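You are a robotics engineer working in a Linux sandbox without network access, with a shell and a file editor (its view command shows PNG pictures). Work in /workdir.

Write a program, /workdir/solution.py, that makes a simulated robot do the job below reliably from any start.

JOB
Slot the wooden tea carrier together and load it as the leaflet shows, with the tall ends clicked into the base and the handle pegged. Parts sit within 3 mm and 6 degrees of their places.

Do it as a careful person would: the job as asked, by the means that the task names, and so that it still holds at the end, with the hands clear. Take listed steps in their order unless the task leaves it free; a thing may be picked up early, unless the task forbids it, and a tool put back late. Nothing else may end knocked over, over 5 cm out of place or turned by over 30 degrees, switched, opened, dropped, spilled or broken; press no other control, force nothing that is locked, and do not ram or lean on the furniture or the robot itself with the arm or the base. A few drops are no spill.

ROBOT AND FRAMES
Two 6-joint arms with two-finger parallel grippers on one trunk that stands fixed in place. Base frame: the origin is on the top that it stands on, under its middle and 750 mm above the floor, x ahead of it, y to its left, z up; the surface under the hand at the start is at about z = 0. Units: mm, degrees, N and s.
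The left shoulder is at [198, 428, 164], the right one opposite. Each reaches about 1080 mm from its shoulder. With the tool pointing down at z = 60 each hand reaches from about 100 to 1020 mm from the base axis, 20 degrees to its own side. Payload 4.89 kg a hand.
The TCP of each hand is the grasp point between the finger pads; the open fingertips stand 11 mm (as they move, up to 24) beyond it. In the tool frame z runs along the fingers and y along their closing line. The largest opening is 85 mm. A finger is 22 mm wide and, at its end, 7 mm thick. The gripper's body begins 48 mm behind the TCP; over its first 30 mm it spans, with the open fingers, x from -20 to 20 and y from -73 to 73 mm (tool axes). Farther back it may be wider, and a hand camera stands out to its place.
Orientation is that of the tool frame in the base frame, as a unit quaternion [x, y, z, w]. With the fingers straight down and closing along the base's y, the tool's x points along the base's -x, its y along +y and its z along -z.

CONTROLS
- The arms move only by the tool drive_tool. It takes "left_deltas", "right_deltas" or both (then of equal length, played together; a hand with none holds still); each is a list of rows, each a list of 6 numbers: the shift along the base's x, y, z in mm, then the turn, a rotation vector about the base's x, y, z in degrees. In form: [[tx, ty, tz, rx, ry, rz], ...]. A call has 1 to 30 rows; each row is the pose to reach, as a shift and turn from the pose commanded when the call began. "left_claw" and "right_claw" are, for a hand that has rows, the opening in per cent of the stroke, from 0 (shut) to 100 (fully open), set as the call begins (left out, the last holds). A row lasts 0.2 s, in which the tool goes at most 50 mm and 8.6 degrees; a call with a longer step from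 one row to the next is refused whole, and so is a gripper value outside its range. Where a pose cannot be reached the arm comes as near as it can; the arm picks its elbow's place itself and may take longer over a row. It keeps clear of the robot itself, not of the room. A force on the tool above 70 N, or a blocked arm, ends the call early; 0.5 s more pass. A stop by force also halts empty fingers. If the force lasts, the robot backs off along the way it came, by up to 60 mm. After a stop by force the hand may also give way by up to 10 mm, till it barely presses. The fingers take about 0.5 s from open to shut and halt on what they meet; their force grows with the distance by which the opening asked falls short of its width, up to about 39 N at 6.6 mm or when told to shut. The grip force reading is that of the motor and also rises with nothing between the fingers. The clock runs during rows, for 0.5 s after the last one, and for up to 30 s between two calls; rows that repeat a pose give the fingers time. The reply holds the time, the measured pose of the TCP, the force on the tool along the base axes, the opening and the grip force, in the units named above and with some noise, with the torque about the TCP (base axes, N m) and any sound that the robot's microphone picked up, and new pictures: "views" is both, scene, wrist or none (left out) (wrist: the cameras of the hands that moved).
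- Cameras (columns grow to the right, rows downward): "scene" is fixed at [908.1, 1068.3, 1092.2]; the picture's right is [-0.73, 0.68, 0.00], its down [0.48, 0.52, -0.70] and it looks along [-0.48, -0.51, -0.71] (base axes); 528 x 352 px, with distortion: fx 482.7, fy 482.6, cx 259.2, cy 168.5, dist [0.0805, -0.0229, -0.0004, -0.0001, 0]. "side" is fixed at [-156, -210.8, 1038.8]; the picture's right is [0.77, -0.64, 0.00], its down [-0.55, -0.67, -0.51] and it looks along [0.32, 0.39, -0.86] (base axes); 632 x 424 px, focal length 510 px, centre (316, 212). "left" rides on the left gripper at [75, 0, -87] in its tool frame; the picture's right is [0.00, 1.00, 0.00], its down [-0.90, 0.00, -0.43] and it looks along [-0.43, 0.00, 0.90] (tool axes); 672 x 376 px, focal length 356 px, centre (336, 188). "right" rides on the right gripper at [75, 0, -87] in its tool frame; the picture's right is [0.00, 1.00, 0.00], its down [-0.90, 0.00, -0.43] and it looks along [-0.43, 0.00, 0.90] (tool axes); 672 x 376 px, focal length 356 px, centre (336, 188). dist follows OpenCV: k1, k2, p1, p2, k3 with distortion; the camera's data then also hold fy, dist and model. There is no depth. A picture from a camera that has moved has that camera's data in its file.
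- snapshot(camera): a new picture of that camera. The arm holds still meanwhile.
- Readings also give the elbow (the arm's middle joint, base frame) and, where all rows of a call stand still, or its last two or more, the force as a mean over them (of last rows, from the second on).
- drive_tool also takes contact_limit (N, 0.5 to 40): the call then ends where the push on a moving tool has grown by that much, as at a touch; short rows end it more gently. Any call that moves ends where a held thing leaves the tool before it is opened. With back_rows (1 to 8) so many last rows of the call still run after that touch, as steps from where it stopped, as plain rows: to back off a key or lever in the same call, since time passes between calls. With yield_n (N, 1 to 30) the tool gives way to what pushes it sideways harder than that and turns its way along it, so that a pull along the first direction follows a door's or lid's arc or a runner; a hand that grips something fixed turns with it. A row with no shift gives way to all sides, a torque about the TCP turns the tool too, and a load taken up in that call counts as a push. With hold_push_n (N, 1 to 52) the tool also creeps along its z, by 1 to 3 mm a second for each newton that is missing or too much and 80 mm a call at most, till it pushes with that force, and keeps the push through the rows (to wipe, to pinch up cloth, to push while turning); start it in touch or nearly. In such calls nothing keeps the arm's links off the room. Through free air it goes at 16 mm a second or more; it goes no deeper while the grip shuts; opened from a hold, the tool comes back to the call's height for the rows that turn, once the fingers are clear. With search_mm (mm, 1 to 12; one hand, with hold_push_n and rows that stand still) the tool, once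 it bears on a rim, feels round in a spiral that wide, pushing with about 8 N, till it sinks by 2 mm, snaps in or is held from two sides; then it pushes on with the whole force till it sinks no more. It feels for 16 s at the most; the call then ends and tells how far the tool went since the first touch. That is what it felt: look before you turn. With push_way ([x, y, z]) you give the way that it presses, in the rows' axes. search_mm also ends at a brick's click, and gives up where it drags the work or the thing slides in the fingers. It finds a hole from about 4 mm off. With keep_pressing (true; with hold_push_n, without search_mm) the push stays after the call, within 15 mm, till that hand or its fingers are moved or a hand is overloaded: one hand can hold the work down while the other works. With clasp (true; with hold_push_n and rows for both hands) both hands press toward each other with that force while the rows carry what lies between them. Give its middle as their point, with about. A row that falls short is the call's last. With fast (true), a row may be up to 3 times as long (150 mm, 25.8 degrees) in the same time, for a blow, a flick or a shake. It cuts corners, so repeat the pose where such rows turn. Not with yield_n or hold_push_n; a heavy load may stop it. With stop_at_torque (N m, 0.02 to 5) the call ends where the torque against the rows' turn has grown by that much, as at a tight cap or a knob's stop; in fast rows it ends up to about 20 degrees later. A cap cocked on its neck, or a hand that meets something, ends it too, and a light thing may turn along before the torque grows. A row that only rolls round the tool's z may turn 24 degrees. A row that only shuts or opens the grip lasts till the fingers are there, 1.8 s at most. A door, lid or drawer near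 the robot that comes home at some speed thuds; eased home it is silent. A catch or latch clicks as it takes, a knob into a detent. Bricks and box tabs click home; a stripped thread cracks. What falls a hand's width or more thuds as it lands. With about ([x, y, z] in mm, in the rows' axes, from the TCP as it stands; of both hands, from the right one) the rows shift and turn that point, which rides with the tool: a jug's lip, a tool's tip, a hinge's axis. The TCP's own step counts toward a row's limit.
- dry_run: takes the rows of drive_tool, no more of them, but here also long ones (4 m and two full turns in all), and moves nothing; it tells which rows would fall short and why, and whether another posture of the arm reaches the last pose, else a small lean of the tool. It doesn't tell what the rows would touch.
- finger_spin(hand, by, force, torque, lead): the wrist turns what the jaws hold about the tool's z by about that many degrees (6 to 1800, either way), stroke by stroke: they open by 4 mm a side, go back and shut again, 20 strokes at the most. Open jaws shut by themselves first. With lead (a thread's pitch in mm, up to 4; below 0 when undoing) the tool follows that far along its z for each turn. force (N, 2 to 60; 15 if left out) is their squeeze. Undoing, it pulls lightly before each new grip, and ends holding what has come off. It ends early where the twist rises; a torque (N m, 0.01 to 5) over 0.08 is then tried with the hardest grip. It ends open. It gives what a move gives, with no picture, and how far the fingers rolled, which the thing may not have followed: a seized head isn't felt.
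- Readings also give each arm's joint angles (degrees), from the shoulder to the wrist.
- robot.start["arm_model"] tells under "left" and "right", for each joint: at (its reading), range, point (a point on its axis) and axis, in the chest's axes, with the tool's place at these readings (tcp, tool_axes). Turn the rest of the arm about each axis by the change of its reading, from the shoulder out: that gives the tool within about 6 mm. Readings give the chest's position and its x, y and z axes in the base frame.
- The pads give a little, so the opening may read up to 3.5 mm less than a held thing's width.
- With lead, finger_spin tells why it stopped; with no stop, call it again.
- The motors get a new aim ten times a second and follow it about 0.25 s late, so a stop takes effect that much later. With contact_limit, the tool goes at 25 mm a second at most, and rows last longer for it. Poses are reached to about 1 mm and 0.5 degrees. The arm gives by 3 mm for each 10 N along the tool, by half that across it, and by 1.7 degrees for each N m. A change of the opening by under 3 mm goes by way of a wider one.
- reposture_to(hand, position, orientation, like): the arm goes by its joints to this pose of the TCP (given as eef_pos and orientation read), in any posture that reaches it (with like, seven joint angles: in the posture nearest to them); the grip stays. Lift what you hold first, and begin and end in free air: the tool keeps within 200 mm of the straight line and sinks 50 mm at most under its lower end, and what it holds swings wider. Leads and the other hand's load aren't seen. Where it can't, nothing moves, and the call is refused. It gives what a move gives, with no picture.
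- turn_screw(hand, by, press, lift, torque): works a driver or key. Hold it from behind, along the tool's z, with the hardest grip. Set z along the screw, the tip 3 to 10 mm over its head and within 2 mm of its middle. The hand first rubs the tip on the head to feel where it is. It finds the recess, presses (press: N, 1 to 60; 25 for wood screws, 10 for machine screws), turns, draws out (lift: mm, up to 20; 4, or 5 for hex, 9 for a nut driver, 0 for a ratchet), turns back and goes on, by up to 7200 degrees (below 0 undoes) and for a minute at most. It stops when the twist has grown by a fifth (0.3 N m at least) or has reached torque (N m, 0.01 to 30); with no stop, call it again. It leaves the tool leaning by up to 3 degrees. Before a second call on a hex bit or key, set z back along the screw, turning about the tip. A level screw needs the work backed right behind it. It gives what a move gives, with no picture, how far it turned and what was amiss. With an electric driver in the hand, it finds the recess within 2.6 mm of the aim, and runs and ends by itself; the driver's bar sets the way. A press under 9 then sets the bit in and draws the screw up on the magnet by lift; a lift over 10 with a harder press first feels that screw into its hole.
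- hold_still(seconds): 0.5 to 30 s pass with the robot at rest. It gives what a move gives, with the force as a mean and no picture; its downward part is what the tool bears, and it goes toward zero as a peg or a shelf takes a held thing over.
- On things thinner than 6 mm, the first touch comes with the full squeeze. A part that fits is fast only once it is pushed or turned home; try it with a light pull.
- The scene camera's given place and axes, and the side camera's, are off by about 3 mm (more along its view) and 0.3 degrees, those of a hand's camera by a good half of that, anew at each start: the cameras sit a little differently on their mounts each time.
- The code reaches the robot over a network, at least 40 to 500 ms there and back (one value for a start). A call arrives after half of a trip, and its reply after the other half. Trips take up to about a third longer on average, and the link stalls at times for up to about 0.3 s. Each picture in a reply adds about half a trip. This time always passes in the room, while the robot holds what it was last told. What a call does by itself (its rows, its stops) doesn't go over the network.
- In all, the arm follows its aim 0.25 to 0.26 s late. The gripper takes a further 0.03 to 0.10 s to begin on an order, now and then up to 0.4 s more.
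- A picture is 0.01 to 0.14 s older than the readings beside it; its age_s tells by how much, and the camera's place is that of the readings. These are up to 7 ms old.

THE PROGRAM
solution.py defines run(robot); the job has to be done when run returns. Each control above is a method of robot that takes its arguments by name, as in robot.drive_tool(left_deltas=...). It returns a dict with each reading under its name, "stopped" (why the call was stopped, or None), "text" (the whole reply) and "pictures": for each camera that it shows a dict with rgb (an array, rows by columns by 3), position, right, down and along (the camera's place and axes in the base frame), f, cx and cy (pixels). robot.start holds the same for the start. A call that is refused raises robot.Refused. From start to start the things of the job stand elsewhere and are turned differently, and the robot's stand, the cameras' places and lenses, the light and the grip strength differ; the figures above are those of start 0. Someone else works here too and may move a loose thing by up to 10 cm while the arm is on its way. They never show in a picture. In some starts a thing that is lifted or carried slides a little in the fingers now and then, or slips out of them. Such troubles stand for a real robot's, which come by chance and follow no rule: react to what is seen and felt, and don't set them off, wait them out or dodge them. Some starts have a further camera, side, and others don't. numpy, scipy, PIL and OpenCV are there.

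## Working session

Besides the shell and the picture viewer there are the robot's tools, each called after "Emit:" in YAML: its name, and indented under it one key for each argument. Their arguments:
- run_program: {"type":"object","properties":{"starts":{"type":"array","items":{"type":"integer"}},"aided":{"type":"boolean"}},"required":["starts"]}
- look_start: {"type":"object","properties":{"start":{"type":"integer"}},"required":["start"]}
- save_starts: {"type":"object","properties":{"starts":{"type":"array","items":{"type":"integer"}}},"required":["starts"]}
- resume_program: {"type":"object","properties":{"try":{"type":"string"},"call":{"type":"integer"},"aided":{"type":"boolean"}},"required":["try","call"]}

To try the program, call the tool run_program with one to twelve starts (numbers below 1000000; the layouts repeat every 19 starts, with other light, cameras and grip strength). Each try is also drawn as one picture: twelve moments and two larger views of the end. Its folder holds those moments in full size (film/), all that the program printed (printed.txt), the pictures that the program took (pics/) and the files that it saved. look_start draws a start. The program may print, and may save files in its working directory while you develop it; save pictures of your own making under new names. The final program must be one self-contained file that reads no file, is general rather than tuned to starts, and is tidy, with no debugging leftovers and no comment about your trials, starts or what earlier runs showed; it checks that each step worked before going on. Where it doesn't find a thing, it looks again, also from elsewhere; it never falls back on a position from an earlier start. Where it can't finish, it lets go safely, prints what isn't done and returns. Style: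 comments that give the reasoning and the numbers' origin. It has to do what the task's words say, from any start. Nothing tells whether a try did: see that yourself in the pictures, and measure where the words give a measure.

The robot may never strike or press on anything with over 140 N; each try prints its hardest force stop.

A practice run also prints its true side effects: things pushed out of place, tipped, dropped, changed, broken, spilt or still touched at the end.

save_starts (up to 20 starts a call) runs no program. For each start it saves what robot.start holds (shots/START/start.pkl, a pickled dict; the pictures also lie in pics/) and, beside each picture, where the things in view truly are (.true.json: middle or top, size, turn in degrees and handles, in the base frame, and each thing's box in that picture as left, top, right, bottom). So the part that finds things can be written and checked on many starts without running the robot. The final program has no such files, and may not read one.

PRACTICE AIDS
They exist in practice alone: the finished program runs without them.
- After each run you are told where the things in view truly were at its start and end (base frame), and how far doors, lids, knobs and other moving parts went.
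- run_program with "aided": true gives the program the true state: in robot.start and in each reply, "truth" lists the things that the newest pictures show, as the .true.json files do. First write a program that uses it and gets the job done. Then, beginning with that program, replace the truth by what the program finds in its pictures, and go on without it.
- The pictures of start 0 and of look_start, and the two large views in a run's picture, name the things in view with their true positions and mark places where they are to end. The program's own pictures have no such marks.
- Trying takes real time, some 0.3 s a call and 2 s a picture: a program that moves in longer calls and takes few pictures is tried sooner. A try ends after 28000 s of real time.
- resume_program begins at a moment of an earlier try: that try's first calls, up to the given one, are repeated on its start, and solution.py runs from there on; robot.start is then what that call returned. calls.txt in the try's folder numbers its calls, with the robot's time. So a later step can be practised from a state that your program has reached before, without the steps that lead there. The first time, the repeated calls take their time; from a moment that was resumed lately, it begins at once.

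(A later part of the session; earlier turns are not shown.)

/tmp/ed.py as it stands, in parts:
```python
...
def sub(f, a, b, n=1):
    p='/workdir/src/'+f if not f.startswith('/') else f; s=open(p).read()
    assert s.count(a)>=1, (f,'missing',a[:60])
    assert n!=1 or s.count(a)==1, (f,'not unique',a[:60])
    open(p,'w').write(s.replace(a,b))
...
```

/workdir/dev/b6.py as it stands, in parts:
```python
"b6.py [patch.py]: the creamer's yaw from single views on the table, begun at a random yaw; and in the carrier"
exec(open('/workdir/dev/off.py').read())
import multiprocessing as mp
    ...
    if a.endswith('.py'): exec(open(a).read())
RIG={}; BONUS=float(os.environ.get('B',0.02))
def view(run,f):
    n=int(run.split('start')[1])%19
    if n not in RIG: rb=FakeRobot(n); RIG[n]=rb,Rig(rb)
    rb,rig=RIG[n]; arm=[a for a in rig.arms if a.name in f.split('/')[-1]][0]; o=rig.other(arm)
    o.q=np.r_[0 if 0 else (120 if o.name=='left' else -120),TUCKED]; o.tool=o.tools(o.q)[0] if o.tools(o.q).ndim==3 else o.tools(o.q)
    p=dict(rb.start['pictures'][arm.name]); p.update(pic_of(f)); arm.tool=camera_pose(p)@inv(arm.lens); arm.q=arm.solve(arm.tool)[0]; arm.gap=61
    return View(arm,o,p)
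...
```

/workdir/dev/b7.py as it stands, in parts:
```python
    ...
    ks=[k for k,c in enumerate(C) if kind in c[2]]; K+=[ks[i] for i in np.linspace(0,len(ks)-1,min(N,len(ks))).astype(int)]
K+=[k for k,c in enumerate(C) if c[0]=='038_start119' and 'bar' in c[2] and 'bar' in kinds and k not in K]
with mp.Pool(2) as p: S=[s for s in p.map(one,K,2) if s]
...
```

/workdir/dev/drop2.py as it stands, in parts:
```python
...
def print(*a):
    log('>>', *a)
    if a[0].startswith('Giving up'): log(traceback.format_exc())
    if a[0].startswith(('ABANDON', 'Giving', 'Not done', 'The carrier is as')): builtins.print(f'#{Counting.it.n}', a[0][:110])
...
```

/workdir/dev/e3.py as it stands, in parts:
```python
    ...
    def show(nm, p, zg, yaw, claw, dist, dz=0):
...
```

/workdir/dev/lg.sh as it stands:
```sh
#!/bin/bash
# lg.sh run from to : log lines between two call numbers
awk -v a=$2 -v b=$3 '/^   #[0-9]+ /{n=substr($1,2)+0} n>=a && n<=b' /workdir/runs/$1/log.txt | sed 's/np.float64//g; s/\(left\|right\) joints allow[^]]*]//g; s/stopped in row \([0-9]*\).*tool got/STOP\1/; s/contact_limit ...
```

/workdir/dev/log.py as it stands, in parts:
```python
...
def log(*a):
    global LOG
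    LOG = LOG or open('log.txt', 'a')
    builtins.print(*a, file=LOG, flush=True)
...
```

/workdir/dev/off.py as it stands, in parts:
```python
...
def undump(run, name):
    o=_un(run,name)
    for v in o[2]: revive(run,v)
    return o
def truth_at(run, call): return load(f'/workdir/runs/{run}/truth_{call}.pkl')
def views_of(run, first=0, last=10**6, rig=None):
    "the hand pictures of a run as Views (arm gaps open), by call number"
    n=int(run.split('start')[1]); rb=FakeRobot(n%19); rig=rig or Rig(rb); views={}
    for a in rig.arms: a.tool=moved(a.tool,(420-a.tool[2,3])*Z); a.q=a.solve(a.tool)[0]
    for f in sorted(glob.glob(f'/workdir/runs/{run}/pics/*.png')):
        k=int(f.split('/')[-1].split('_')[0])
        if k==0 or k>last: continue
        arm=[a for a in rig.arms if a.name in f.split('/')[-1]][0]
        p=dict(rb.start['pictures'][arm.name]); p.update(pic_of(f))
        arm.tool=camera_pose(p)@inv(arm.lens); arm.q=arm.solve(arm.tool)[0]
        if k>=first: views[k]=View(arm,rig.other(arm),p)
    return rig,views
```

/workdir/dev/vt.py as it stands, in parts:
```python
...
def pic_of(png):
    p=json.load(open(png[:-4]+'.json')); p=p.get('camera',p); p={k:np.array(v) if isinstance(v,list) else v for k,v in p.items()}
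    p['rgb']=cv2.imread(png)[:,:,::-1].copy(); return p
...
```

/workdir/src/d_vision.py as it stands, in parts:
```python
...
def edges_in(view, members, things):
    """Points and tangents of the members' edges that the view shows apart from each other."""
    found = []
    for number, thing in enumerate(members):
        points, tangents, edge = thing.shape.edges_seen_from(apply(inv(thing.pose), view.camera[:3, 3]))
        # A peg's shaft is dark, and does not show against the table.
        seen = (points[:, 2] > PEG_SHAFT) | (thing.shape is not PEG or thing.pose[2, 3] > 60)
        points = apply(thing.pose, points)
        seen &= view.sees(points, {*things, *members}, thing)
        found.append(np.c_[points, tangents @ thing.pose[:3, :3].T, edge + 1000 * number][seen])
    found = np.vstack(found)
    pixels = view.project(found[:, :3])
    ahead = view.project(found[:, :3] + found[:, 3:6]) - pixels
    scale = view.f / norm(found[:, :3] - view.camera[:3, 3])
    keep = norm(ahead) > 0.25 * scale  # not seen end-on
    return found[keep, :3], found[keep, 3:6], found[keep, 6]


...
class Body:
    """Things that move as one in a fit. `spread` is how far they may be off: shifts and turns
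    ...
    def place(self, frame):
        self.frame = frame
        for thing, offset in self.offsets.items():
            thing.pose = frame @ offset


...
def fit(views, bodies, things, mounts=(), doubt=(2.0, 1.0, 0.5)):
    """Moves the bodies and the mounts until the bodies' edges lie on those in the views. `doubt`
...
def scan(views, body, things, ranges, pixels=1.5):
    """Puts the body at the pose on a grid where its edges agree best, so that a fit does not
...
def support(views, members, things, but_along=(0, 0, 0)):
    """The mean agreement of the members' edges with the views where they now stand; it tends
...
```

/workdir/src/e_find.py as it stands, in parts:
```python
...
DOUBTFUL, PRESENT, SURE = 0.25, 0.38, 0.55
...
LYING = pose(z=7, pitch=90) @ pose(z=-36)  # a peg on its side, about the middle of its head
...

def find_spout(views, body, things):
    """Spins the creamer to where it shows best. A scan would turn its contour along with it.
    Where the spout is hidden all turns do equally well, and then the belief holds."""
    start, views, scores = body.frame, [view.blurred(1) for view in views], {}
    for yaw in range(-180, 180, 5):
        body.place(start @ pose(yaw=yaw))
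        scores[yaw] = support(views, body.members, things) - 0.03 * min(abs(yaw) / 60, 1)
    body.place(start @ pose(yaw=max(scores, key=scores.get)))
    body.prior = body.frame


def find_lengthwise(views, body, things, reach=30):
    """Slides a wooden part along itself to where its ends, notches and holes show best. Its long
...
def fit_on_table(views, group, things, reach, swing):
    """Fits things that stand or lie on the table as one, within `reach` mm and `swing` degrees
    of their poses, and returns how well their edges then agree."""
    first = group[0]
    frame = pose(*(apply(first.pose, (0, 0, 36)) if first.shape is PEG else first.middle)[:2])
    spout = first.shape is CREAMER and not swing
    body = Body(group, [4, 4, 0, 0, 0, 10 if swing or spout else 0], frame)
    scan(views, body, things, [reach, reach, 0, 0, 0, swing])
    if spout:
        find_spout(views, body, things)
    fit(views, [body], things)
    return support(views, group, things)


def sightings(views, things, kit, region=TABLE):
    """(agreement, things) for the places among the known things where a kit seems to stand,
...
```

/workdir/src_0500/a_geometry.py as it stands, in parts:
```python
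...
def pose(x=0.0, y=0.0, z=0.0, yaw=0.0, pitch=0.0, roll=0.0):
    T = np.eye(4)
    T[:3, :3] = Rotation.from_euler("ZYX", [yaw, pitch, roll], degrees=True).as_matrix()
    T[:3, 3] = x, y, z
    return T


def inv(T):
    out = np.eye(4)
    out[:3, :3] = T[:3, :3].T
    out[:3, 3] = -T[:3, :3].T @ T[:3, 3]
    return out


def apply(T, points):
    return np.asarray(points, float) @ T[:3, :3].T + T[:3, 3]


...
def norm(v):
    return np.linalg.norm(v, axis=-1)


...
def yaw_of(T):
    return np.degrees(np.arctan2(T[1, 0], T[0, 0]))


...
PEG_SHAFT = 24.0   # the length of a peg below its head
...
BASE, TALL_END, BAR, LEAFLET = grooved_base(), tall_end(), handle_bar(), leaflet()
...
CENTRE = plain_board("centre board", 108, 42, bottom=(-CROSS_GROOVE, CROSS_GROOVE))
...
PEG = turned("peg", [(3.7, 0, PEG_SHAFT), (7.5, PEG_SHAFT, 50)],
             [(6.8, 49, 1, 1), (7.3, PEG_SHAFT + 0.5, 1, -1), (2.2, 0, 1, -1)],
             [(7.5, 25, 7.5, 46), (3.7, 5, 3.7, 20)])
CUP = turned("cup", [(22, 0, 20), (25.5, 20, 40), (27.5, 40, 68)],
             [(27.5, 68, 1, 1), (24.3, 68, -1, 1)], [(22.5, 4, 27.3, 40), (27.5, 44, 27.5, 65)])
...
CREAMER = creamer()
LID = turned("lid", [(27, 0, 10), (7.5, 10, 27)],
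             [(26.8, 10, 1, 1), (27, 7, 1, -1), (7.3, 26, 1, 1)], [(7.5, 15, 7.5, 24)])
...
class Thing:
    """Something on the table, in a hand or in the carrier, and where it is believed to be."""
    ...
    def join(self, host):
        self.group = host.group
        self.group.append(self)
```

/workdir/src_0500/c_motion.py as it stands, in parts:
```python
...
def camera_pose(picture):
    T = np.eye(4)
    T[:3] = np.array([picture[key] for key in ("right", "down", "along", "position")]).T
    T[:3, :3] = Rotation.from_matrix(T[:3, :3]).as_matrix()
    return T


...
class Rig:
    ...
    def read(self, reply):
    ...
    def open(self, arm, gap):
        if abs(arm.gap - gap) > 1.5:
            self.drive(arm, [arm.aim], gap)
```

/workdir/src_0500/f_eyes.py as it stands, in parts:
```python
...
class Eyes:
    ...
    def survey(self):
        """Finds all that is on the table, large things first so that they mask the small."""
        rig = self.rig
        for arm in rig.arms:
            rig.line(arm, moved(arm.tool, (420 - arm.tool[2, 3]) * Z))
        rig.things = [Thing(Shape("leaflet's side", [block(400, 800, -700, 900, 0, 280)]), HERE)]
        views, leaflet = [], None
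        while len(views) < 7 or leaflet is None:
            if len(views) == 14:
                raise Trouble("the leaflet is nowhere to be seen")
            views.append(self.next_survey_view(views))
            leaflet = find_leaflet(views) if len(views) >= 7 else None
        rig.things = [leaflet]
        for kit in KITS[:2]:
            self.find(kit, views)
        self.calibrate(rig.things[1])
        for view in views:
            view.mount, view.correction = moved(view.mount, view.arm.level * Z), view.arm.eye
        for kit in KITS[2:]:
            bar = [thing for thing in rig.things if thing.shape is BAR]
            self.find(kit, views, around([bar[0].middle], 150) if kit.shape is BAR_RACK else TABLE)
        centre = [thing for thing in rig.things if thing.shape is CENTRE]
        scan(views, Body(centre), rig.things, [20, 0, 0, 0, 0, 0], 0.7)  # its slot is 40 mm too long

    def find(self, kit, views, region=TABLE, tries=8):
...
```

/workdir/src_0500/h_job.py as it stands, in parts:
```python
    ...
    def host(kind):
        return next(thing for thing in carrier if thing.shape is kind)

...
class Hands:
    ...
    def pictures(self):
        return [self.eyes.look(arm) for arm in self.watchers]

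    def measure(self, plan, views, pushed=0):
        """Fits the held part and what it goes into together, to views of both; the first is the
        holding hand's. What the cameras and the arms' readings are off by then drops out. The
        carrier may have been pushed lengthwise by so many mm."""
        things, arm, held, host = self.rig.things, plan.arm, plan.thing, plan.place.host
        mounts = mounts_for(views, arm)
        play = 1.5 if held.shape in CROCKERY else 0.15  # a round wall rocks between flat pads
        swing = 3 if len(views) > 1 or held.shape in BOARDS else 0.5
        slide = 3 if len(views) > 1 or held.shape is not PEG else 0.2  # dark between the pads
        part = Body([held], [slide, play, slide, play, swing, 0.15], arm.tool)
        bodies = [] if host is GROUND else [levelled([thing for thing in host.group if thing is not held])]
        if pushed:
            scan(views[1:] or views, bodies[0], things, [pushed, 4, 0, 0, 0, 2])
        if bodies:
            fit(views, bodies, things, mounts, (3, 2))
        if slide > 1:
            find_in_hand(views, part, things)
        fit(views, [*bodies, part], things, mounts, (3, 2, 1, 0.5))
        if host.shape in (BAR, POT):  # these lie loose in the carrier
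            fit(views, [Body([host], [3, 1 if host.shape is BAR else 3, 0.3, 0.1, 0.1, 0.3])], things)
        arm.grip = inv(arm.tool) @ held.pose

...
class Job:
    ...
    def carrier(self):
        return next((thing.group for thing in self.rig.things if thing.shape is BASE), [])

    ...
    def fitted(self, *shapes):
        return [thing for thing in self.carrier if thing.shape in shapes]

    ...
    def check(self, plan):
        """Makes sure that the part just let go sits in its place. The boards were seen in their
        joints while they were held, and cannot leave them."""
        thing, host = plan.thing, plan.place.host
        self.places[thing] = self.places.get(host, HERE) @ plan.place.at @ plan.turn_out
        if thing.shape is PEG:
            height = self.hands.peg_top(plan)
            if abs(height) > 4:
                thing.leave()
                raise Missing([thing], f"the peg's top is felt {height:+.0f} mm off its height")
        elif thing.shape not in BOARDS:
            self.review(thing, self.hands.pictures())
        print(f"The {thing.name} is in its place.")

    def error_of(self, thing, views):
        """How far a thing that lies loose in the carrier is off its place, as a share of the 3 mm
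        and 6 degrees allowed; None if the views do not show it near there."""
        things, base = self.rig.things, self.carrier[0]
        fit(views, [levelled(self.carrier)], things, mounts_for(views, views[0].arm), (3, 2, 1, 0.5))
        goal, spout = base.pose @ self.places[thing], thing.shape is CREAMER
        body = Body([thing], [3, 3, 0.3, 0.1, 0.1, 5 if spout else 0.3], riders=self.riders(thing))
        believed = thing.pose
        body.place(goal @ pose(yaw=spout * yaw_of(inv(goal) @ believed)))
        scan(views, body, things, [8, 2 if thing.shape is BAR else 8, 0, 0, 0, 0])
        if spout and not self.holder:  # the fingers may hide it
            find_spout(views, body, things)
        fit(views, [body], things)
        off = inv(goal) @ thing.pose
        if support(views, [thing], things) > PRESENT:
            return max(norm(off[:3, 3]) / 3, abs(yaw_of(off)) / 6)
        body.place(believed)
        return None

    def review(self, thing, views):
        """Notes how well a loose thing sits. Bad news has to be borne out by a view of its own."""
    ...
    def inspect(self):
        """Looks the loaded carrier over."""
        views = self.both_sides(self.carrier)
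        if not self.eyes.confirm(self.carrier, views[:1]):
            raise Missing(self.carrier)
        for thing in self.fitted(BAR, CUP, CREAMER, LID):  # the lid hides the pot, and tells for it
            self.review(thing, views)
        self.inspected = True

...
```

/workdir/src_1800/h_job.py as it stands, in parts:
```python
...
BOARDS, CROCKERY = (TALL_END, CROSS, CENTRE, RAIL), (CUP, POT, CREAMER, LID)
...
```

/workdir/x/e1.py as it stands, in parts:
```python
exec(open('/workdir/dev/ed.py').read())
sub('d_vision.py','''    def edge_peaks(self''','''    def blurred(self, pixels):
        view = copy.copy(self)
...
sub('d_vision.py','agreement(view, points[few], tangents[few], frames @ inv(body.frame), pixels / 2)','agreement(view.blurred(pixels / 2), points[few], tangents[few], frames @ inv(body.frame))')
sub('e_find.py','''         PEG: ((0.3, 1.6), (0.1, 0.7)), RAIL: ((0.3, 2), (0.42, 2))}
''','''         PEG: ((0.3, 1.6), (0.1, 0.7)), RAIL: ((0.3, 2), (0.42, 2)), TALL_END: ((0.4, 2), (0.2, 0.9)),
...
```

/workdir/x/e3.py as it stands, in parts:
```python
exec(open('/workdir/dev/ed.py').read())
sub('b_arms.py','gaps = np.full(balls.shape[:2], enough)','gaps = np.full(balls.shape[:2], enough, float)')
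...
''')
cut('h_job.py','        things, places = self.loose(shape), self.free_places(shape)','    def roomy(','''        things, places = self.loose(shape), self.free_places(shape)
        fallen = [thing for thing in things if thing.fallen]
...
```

View /workdir/v/p.png

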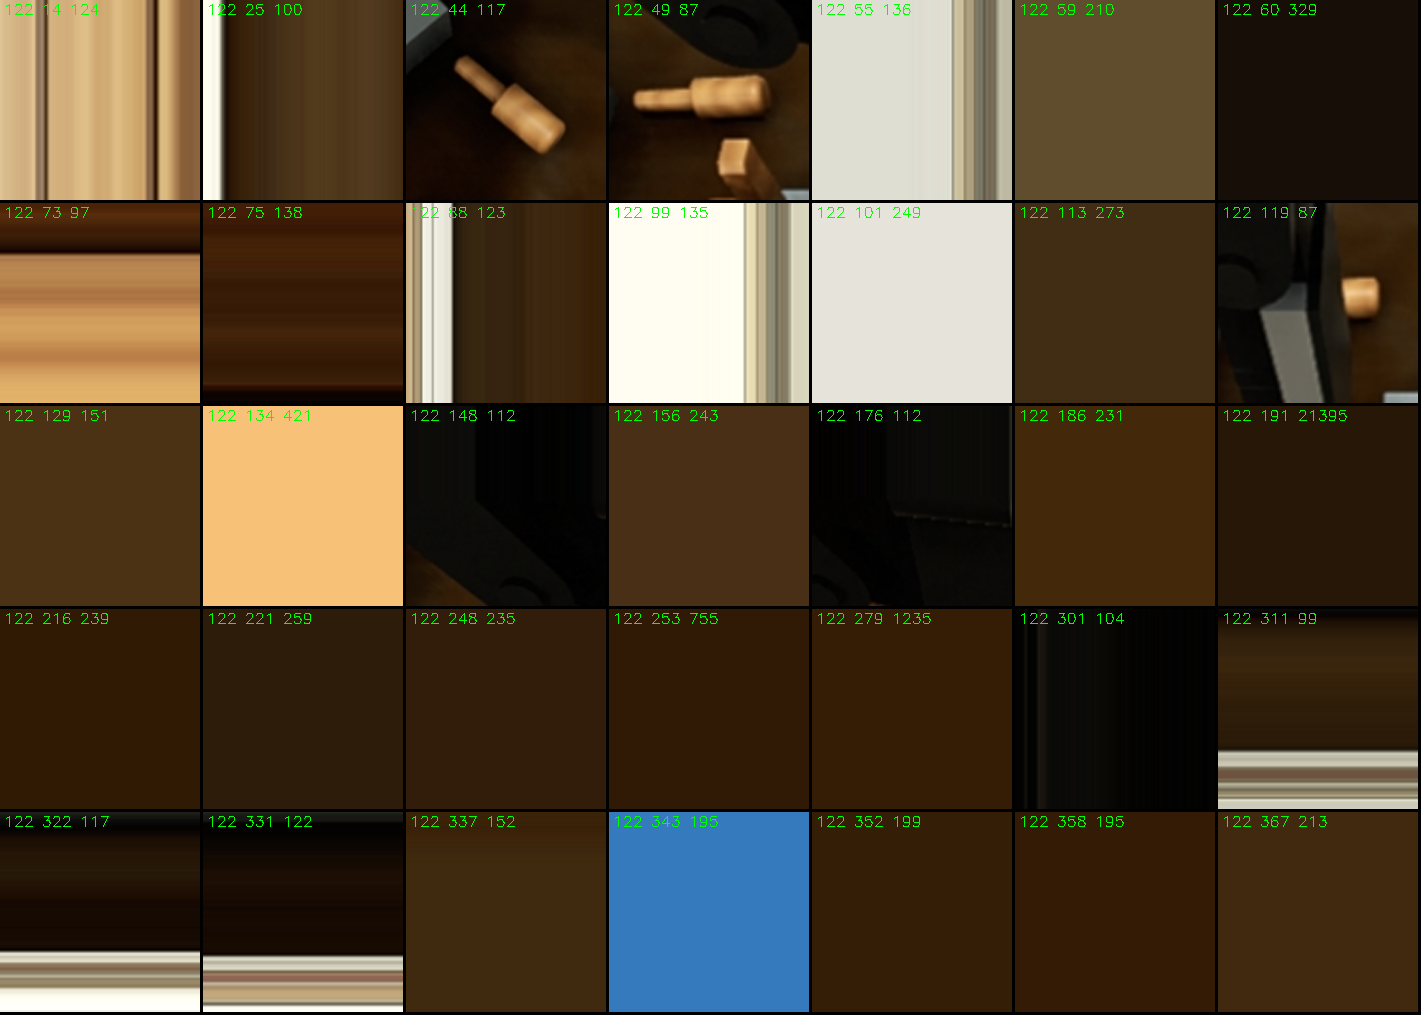

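```bash
cd /workdir; cat > /tmp/e2.py <<'E'
exec(open('/workdir/dev/ed.py').read())
sub('d_vision.py','''        # A peg's shaft is dark, and does not show against the table.
        seen = (points[:, 2] > PEG_SHAFT) | (thing.shape is not PEG or thing.pose[2, 3] > 60)
''','''        # A peg that stands on the table has its shaft in the shade of its head, too dark to show.
        shaded = thing.shape is PEG and thing.pose[2, 3] < 60 and thing.pose[2, 2] > 0.7
        seen = (points[:, 2] > PEG_SHAFT) | (not shaded)
''')
sub('e_find.py','''    if spout:
        find_spout(views, body, things)
    fit(views, [body], things)
    return support(views, group, things)
''','''    if spout:
        find_spout(views, body, things)
    if first.shape is BAR:
        find_lengthwise(views, body, things)
    fit(views, [body], things)
    return support(views, group, things)
''')
sub('f_eyes.py','''        centre = [thing for thing in rig.things if thing.shape is CENTRE]
        scan(views, Body(centre), rig.things, [20, 0, 0, 0, 0, 0], 0.7)  # its slot is 40 mm too long
''','''        centre = [thing for thing in rig.things if thing.shape is CENTRE]
        find_lengthwise(views, Body(centre), rig.things, 21)  # its slot is 40 mm too long
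''')
sub('h_job.py','''            fit(views, [Body([host], [3, 1 if host.shape is BAR else 3, 0.3, 0.1, 0.1, 0.3])], things)
''','''            loose = Body([host], [3, 1 if host.shape is BAR else 3, 0.3, 0.1, 0.1, 0.3])
            if host.shape is BAR:
                find_lengthwise(views, loose, things)
            fit(views, [loose], things)
''')
sub('h_job.py','''            find_spout(views, body, things)
        fit(views, [body], things)
        off''','''            find_spout(views, body, things)
        if thing.shape is BAR:
            find_lengthwise(views, body, things)
        fit(views, [body], things)
        off''')
E
python /tmp/e2.py
cat > dev/b8.py <<'E'
"b8.py: lying pegs from single views, begun at a random yaw or flipped"
exec(open('/workdir/dev/off.py').read())
import multiprocessing as mp
cv2.setNumThreads(1)
exec(open('/workdir/dev/b6.py').read().split('RIG={}')[1].split('def one')[0].replace('; BONUS','RIG={}; BONUS',1))
R=[]
for run in ('038_start122','037_start103','038_start119','034_start84','033_start65'):
  pics=sorted((f for f in glob.glob(f'/workdir/runs/{run}/pics/*.png') if not f.split('/')[-1].startswith('000')),key=lambda f:int(f.split('/')[-1].split('_')[0]))
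  calls=sorted(int(f.split('_')[-1][:-4]) for f in glob.glob(f'/workdir/runs/{run}/truth_*.pkl'))
  if len(pics)!=len(calls): continue
  for f,k in zip(pics,calls):
    p=None
    for t in truth_at(run,k):
        if 'peg' in t['name'] and t.get('tilt',0)>80 and t['centre'][2]<9:
            p=p or pic_of(f); c=apply(inv(camera_pose(p)),np.array(t['centre'],float)); u=np.array([p['cx'],p['cy']])+p['f']*c[:2]/c[2]
            if 0<c[2]<520 and 30<u[0]<640 and 30<u[1]<345: R.append((run,f,k,t,c[2]))
def one(k):
    run,f,call,t,d=R[k]; v=view(run,f); r=np.random.default_rng(k); c=np.array(t['centre'],float)
    # reference: best of a sweep about the true middle
    best=max(((support([v],[x],[]),x.pose) for x in [Thing(PEG,pose(*c[:2],7,y,90)@pose(z=-25)) for y in range(0,360,6)]),key=lambda o:o[0])
    if best[0]<0.3: return None
    head=apply(best[1],(0,0,36)); x=Thing(PEG,pose(*head[:2]+r.uniform(-3,3,2),0,r.uniform(0,360))@LYING)
    s=fit_on_table([v],[x],[],5,180); e=np.degrees(np.arccos(np.clip(x.pose[:3,2]@best[1][:3,2],-1,1)))
    y=Thing(PEG,best[1]@pose(z=37,pitch=180)@pose(z=-37)); sf=fit_on_table([v],[y],[],9,12)
    return d,best[0],s,e,sf
with mp.Pool(2) as p: S=np.array([s for s in p.map(one,range(len(R)),2) if s])
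print(len(R),len(S))
for lo,hi in ((0,200),(200,350),(350,520)):
    m=(S[:,0]>lo)&(S[:,0]<hi); print(lo,hi,m.sum(),'flipped',(S[m,3]>90).sum(),'>12',(S[m,3]>12).sum(),'sup',S[m,2].mean().round(2),'<PRESENT',(S[m,2]<PRESENT).sum(),'flipped sup',S[m,4].mean().round(2),S[m,4].max().round(2))
E
time python dev/b8.py
```

```text
112 66
0 200 10 flipped 1 >12 1 sup 0.59 <PRESENT 1 flipped sup 0.36 0.61
200 350 40 flipped 1 >12 3 sup 0.58 <PRESENT 3 flipped sup 0.31 0.46
350 520 16 flipped 0 >12 1 sup 0.49 <PRESENT 2 flipped sup 0.26 0.38
real	0m12.337s
user	0m16.460s
sys	0m0.938s
```

```bash
cd /workdir; cat > dev/b9.py <<'E'
"b9.py: the bar's error after a made-up slide, and whether the pegs are seen, in the last look"
exec(open('/workdir/dev/off.py').read())
import multiprocessing as mp
cv2.setNumThreads(1)
def one(f):
    run,name=f.split('/')[-2],f.split('/')[-1][:-4]; job,bar,views=undump(run,name); r=np.random.default_rng(int(name[1:4]))
    d=0 if 'near' in sys.argv else r.choice([-1,1])*r.uniform(4,22); right=job.places[bar]; job.places[bar]=right@pose(d)
    job.error_of(bar,views); base=job.carrier[0]; job.places[bar]=right
    ts=[t for v in views for t in (truth_at(run,v.call) if os.path.exists(f'/workdir/runs/{run}/truth_{v.call}.pkl') else [])]
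    c=[t for t in ts if t['name']=='handle bar']; b=[t for t in ts if t['name']=='grooved base']
    e=bar.pose[:3,:3].T@((bar.middle-base.middle)-(np.array(c[-1]['centre'])-b[-1]['centre'])) if c and b else np.full(3,np.nan)
    pegs=[]
    for peg in job.fitted(PEG):
        x=job.error_of(peg,views); pegs+=[support(views,[peg],job.rig.things), -1 if x is None else x]
    return run[4:],name,d,e,pegs
with mp.Pool(2) as p: S=p.map(one,sorted(glob.glob('/workdir/runs/03[3478]*/c*_han.pkl')),1)
E=np.array([s[3] for s in S]); ok=np.isfinite(E[:,0]); print(len(S),ok.sum(),'rms',np.sqrt((E[ok&(np.abs(E[:,0])<2.5)]**2).mean(0)))
for s in S:
    if abs(s[3][0])>2.5: print('bar',s[:2],round(s[2]),s[3])
P=np.array([x for s in S for x in s[4]]).reshape(-1,2); print(len(P),'peg support pct',np.percentile(P[:,0],[0,3,10,25,50,90]),'error pct',np.percentile(P[:,1],[50,90,97,100]))
for s in S:
    if s[4] and min(s[4][::2])<0.45: print('peg',s[:2],np.array(s[4]))
E
time python dev/b9.py; python dev/b9.py near
```

```text
132 132 rms [0.4  0.49 0.45]
bar ('start83', 'c461_han') 12 [14.92  0.16 -0.03]
bar ('start102', 'c402_han') 20 [15.91 -0.03  0.03]
bar ('start119', 'c321_han') -20 [-36.78  -0.56   0.58]
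150 peg support pct [-0.08  0.48  0.56  0.6   0.64  0.69] error pct [0.5  1.09 1.31 1.45]
peg ('start122', 'c826_han') [-0.01 -1.    0.6   0.48]
peg ('start122', 'c829_han') [ 0.07 -1.    0.56  0.52]
peg ('start122', 'c851_han') [-0.08 -1.    0.63  0.38]
132 132 rms [0.4  0.49 0.45]
150 peg support pct [-0.08  0.48  0.56  0.6   0.64  0.69] error pct [0.5  1.09 1.31 1.45]
peg ('start122', 'c826_han') [-0.01 -1.    0.6   0.48]
peg ('start122', 'c829_han') [ 0.07 -1.    0.56  0.52]
peg ('start122', 'c851_han') [-0.08 -1.    0.63  0.38]
real	1m6.901s
user	1m50.293s
sys	0m1.557s
```

```bash
cd /workdir; cat > /tmp/e3.py <<'E'
exec(open('/workdir/dev/ed.py').read())
sub('h_job.py','''        off = inv(goal) @ thing.pose
        if support(views, [thing], things) > PRESENT:
            return max(norm(off[:3, 3]) / 3, abs(yaw_of(off)) / 6)
        body.place(believed)
        return None
''','''        off, seen = inv(goal) @ thing.pose, support(views, [thing], things) > PRESENT
        if seen and thing.shape is not PEG:  # a peg can only be where its hole is
            return max(norm(off[:3, 3]) / 3, abs(yaw_of(off)) / 6)
        body.place(believed)
        return 0 if seen else None
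''')
sub('h_job.py','''        elif thing.shape not in BOARDS:
            self.review(thing, self.hands.pictures())
''','''        if thing.shape not in BOARDS:
            self.review(thing, self.hands.pictures())
''')
sub('h_job.py','self.fitted(BAR, CUP, CREAMER, LID):','self.fitted(BAR, PEG, CUP, CREAMER, LID):')
E
python /tmp/e3.py; dev/lg.sh 038_start113 368 426 200 | grep -E " l |measured" | sed 's/slip.*goal/goal/; s/TRUE.*//' | cut -c1-110; grep -n "def feel" -A45 src/c_motion.py
```

```text
 measured m368 handle bar 3 goal [-149.3 2.8 -0. 0. 0.8 -0.1] 
 #369 t749 l 2 [ 300.6 -138.3 138.8] F [-1.8 -0.5 0.4] gap 17.8 
 #370 t750 l 2 [ 302.1 -139.2 138.2] F [-2.4 1.1 -0.4] gap 17.8 
 #371 t751 l 2 [ 301.4 -139.4 138. ] F [-2. -0.4 -0.9] gap 17.8 
 #372 t756 l 17 {'cl': 3} [300.5 -41.5 139.1] F [ 0.2 -0.3 0.2] gap 18.5 
 measured m377 handle bar 3 goal [-54.4 -0.6 2.1 -0.5 0.4 -0.3] 
 #378 t764 l 2 [301.8 -41.7 137.4] F [-0.3 0.1 0.9] gap 18.5 
 #379 t765 l 2 [301.8 -41.8 137.2] F [0.5 0.2 2.6] gap 18.5 
 #380 t766 l 2 [302.1 -42.1 136.4] F [-1.7 1.8 3.5] gap 18.0 
 #381 t768 l 21 {'cl': 3} [302.1 -42. 136.4] F [0. 0.2 0.5] gap 18.0 STOP3
 measured m384 handle bar 2 goal [-54. -0.1 1.6 0.2 -0.6 -0.2] 
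 #385 t772 l 2 [302.1 -41.6 137. ] F [-1.8 -0.3 2.5] gap 18.0 
 #386 t773 l 2 [302.3 -42.9 136.9] F [-3.8 1.6 3.4] gap 18.0 
 #387 t774 l 2 [302.3 -42.5 137.8] F [-2.3 -0.4 3. ] gap 18.0 
 #388 t776 l 21 {'cl': 3} [302.1 -39. 138.1] F [-1.5 0.3 0.7] gap 18.0 STOP5
 measured m390 handle bar 2 goal [-51.9 -0.4 0.2 -0.1 0.6 -0.1] 
 #391 t779 l 2 [302.4 -38.6 137.2] F [-1.9 0.6 -0.6] gap 18.0 
 #392 t781 l 2 [302.5 -39.1 137.1] F [-2.1 1.5 0.6] gap 18.0 
 #393 t782 l 2 [303.8 -39.7 137. ] F [-2.2 0.7 0.5] gap 18.0 
 #394 t783 l 19 {'cl': 3} [303.8 -39.6 137.1] F [-0.9 0.5 0.9] gap 18.0 STOP3
 measured m397 handle bar 2 goal [-52.1 -0.6 1. -0.2 -0.3 -0. ] 
 #398 t787 l 2 [304. -40.1 137.3] F [-1.3 0.8 2.1] gap 18.0 
 #399 t788 l 2 [304.3 -40.7 137.7] F [-1.2 0.3 1.6] gap 18.0 
 #400 t790 l 2 [304.3 -41.2 137.7] F [-3.2 1.1 -1. ] gap 18.0 
 #401 t791 l 19 {'cl': 3} [304.3 -41.2 137.8] F [-3.5 -0.8 0.2] gap 18.0 STOP2
 measured m403 handle bar 2 goal [-53.8 -0.5 0.5 -0. 0.4 0. ] 
 #404 t794 l 2 [304.5 -41.1 137.4] F [-2.4 -1.5 0.5] gap 18.0 
 #405 t795 l 2 [304.9 -41.3 136.6] F [-3.7 1.7 2.6] gap 18.0 
 #406 t796 l 2 [305.4 -42.3 137.4] F [-2.2 0.4 -0.7] gap 18.0 
 #407 t798 l 20 {'cl': 3} [304.9 -40. 137.4] F [-0.4 0.5 0.1] gap 18.0 STOP4
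 measured m409 handle bar 2 goal [-52.5 -1. 0.5 -0.6 0.3 0. ] 
 #410 t802 l 2 [305.5 -39.8 137.3] F [ 0.2 -0.7 0.1] gap 18.0 
 #411 t803 l 2 [305.8 -40.5 137.4] F [-1.2 0.7 -0.1] gap 18.0 
 #412 t804 l 2 [306.1 -41.6 137.4] F [-2. 1.3 -0.2] gap 18.0 
 #413 t805 l 19 {'cl': 3} [306.8 -41.4 137.2] F [-0.7 0. 1. ] gap 18.0 STOP2
 measured m416 handle bar 2 goal [-53.9 -0.4 0.9 0.1 -0. -0.1] 
 #417 t810 l 20 {'cl': 3} [306.8 -41.7 137.1] F [ 0.3 -0.6 0.3] gap 18.0 STOP2
 measured m419 handle bar 2 goal [-54. -0.3 0.9 0.1 -0. -0.2] 
 #420 t813 l 20 {'cl': 3} [306.9 -41.6 137.1] F [-0.6 0.3 1.5] gap 18.0 STOP2
 measured m422 handle bar 2 goal [-53.8 -0.2 0.8 0.2 -0.1 -0.2] 
 #423 t816 l 20 {'cl': 3} [307. -41.5 137.1] F [0.1 0.1 0.1] gap 18.0 STOP2
 measured m425 handle bar 2 goal [-53.7 -0.1 0.8 0.2 -0.1 -0.2] 
 #426 t829 l 29 {'cl': 6} [ 313.7 -270.1 137.4] F [ 0.3 0.3 -0.5] gap 18.1 
347:    def feel(self, arm, target, limit, step=4.0):
348-        """A slow straight move that ends at a touch of `limit` N. Returns whether it did."""
349-        move = delta(arm.aim, target)
350-        count = int(np.clip(np.ceil(max(norm(move[:3]) / step, norm(move[3:]) / 1.5)), 1, 30))
351-        rows = [between(arm.aim, target, (i + 1) / count) for i in range(count)]
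352-        return bool(self.drive(arm, rows, contact_limit=limit)["stopped"])
353-
354-    def settle(self, arm, target, point=(0, 0, 0), within=0.5):
355-        """Corrects the aim until a point that rides on the tool reads right. The joints stick
356-        and slip by about 0.7 mm, so three corrections do all that can be done."""
357-        for _ in range(3):
358-            off = apply(target, point) - apply(arm.tool, point)
359-            turn = delta(arm.tool, target)[3:]
360-            if norm(off) < within and norm(turn) < 0.3:
361-                break
362-            aim = target @ inv(arm.tool) @ arm.aim
363-            self.drive(arm, [*sweep([arm.aim, aim], 8, 3)[1:], aim])
364-
365-    def open(self, arm, gap):
366-        if abs(arm.gap - gap) > 1.5:
367-            self.drive(arm, [arm.aim], gap)
```

```bash
cd /workdir; cat > dev/s1.py <<'E'
"s1.py RUNS: the bar's stages and the pegs' hops"
import re,sys,glob,collections
H=collections.Counter()
for f in sorted(f for r in sys.argv[1:] for f in glob.glob(f'/workdir/runs/{r}_*/log.txt')):
    seq=[]; stop=''; hops=None; pegs=[]
    for l in open(f):
        if "'contact_limit'" in l and 'stopped' in l: stop='!'
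        if 'heard: pop' in l: stop+='P'
        m=re.match(r' measured m\d+ handle bar (\d).*goal \[ *(\S+)',l)
        if m: seq.append(f"{stop}{-float(m[2]):.0f}"+('' if m[1]=='3' else "'"))
        if l.startswith((' measured','GRASP')): stop=''
        if l.startswith('  slide'): seq.append(l.split()[1][0])
        if re.match(r' measured m\d+ peg',l): hops=0
        if hops is not None and "'contact_limit': 8" in l: hops+=1
        if l.startswith('  peg '): pegs.append(f"{hops}{'' if 'True' in l else 'x'}"); H[pegs[-1]]+=1; hops=None
    print(f.split('/')[-2][9:],' '.join(seq)[:150],'| pegs',*pegs)
print(sorted(H.items()))
E
python dev/s1.py 037 038
```

```text
101 281 !263 279 252 150 51 !46 !44 51 !35 51 !41 51 F 283 252 150 52 !51 24 1 T | pegs 1 1
102 283 282 !267 280 251 148' 50 !47 !42' 51 !24' -2' T | pegs 1 1
103 283 252 149 !71 !61 51 24 -0 T | pegs 1 1
104 284 252 150 !54 !51 !32 51 !39 51 !46 26 !1 T | pegs 7x 1 3
105 282 !266 278 !263 278 254 151' 53 !44' 51' !39' 51' F 283 252 151' 51' !42' !43' 52' !49' 25' 2' T | pegs 2 1
106 279 252 147 50 22' !12' !6' !5' !1' T | pegs 1 1
107 281 252 148 50 !41 52 23 -0 T | pegs 1 1
108 282 252 150 50 25 0 T | pegs 1 7x 1
109 282 253 150 !53 !50 !44 52 24 -0 T | pegs 7x 7x 4 7x 7x 7x 1
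110 279 253 149' 52 !34' 50 !45' !33' 52 !47' 23' 1' T | pegs 4 1
111 281 251 150 50 24 -1 T | pegs 7x 1 1
112 285 251 150 50 !35 51 !33 50 !42 51 23 !4 !-0 T | pegs 1 1
113 -0' 281 !262 280 254 149 54 !54' !52' !52' !54' !52' !54' !54' !54' !54' F 282 254 152 52' !39' !40' 51' !35' !37' 51' F 282 !268 280 252 151 !75' 54' | pegs 3 1
114 284 253 148 53 !52 !52 !52 !52 !52 !52 !52 !52 !45 !50 !43 F 283 252 147 53 !53 !37' !37' !40 !41 !48 F 282 252 149 52 23' 1' T | pegs 1 1
115 278 !266 278 253 151 54' !33' !33' !33' 50' F 281 252 150' !80' 50' 24' -0' T | pegs 2 1
116 280 251 149 51 !25 -1 T | pegs 2 1
117 285 252 150 !61 51 !33 51 !37 53 22 -1 T | pegs 1 1
118 281 252 149 !104 53' !40' 51' !48' !48' !48' !46' !45' !45' !45' !38' F 281 253 149 !57' !54' !52' !37' 50' !50' !46' !37' 50' !50' !46' !44' F 282 !2 | pegs 1 2
119 284 256 154 54 25 !P3 0 T | pegs 9x 9x 9x 5 9x 9x 9x 9x 9x 9x 1 1
120 282 252 149 51 !42 52 24 -0 T | pegs 1 1
121 282 253 150' 51 24' !18' 1' T | pegs 1 3
122 278 252 149 !56 !45 51 !37 52 25 !16 0 T | pegs 1 4
123 284 251 150 51 24 0 T | pegs 1 1
124 283 252 153' 50 25' !12' !11' !11' !2' T | pegs 1 1
[('1', 38), ('2', 4), ('3', 3), ('4', 3), ('5', 1), ('7x', 8), ('9x', 9)]
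```

```bash
cd /workdir; grep -E "measured m[0-9]+ handle" runs/038_start115/log.txt | sed 's/  */ /g; s/slip.*goal/goal/' | cut -c1-150 | sed -n 6,10p; a=$(grep -E "measured m[0-9]+ handle" runs/038_start115/log.txt | sed -n 6p | awk '{print substr($2,2)}'); dev/lg.sh 038_start115 $a $((a+22)) 120 | grep -v "snap\|measured"; grep -n "contact_limit\|stopped" runs/038_start115/calls.txt | head -3
```

```text
 measured m330 handle bar 1 goal [-53.9 -0.3 -1.4 -0.5 1.3 0.3] TRUE [ 53. -0.4 114. ] tilt 0 yaw 0 mine-true [ 1. 0.7 -2.5] tilt 1.3
 measured m335 handle bar 1 goal [-32.6 -0.5 3.3 -0.3 -1.3 0.1] TRUE [ 32. 0. 115.] tilt 0 yaw 0 mine-true [0.8 0.2 1.2] tilt 1.3
 measured m337 handle bar 1 goal [-32.8 -0.4 2.9 -0.3 -1.1 0.1] TRUE [ 32. -0. 115.] tilt 0 yaw 0 mine-true [1. 0.2 0.9] tilt 1.2
 measured m339 handle bar 1 goal [-33. -0.3 2.9 -0.3 -1. 0.1] TRUE [ 33. -0. 115.] tilt 0 yaw 0 mine-true [0.3 0.1 0.8] tilt 1.1
 measured m341 handle bar 1 goal [-50.5 -0.5 4. -0.3 -1.5 -0.1] TRUE [ 50. 0.5 115. ] tilt 0 yaw 0 mine-true [ 0.8 -0.1 1.9] tilt 1.5
 #331 t641 r 2 [296. 101.7 137. ] F [-0.3 -0.8 -2.3] gap 18.0 
 #332 t642 r 2 [294.7 102.8 136.4] F [ 0.2 -0.2 -2.6] gap 18.0 
 #333 t643 r 2 [294.3 102.4 136.6] F [ 1.4 1.3 -4.5] gap 18.0 
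 #334 t647 r 20 {'cl': 3} [294.7 81.3 137.4] F [ 0.5 0.7 -1.4] gap 18.0 STOP16
 #336 t650 r 3 {'cl': 3} [294.7 81.6 137.4] F [-0.3 0.1 0.7] gap 18.0 STOP2
 #338 t653 r 3 {'cl': 3} [294.7 81.8 137.5] F [ 0.7 -1. -1.4] gap 18.0 STOP1
 #340 t656 r 3 {'cl': 3} [294.1 99.6 137.6] F [ 0.8 0.2 -2.9] gap 18.0 
 slide False [-50.5 -0.5 4. -0.3 -1.5 -0.1]
 #342 t668 r 29 {'cl': 6} [286.5 330.1 137.9] F [ 0.4 0.5 -0.5] gap 18.0 
 #343 t669 r 1 {'cl': 3} [286.6 330. 138. ] F [ 0.1 -0.1 -1.6] gap 18.0 
 #344 t672 l 6 [485.1 172.4 386. ] F [-0.1 0.1 -0.5] gap 85.4 
 #346 t678 l 20 [535.5 82.4 368.5] F [ 0.3 -0.1 0.3] gap 85.4 
 #347 t684 l 20 [-102.5 165.6 502.9] F [0.8 0.2 0. ] gap 85.4 
 #348 t689 l 20 [130.3 100.8 268.6] F [ 0.6 -0.4 0.6] gap 85.4 
 #351 t692 r 2 [289.5 330.3 136.5] F [ 0.9 -0.4 -0.2] gap 18.0 
 #352 t693 r 2 [289.4 330.4 136.3] F [ 0.7 0.4 -0.3] gap 18.0 
```

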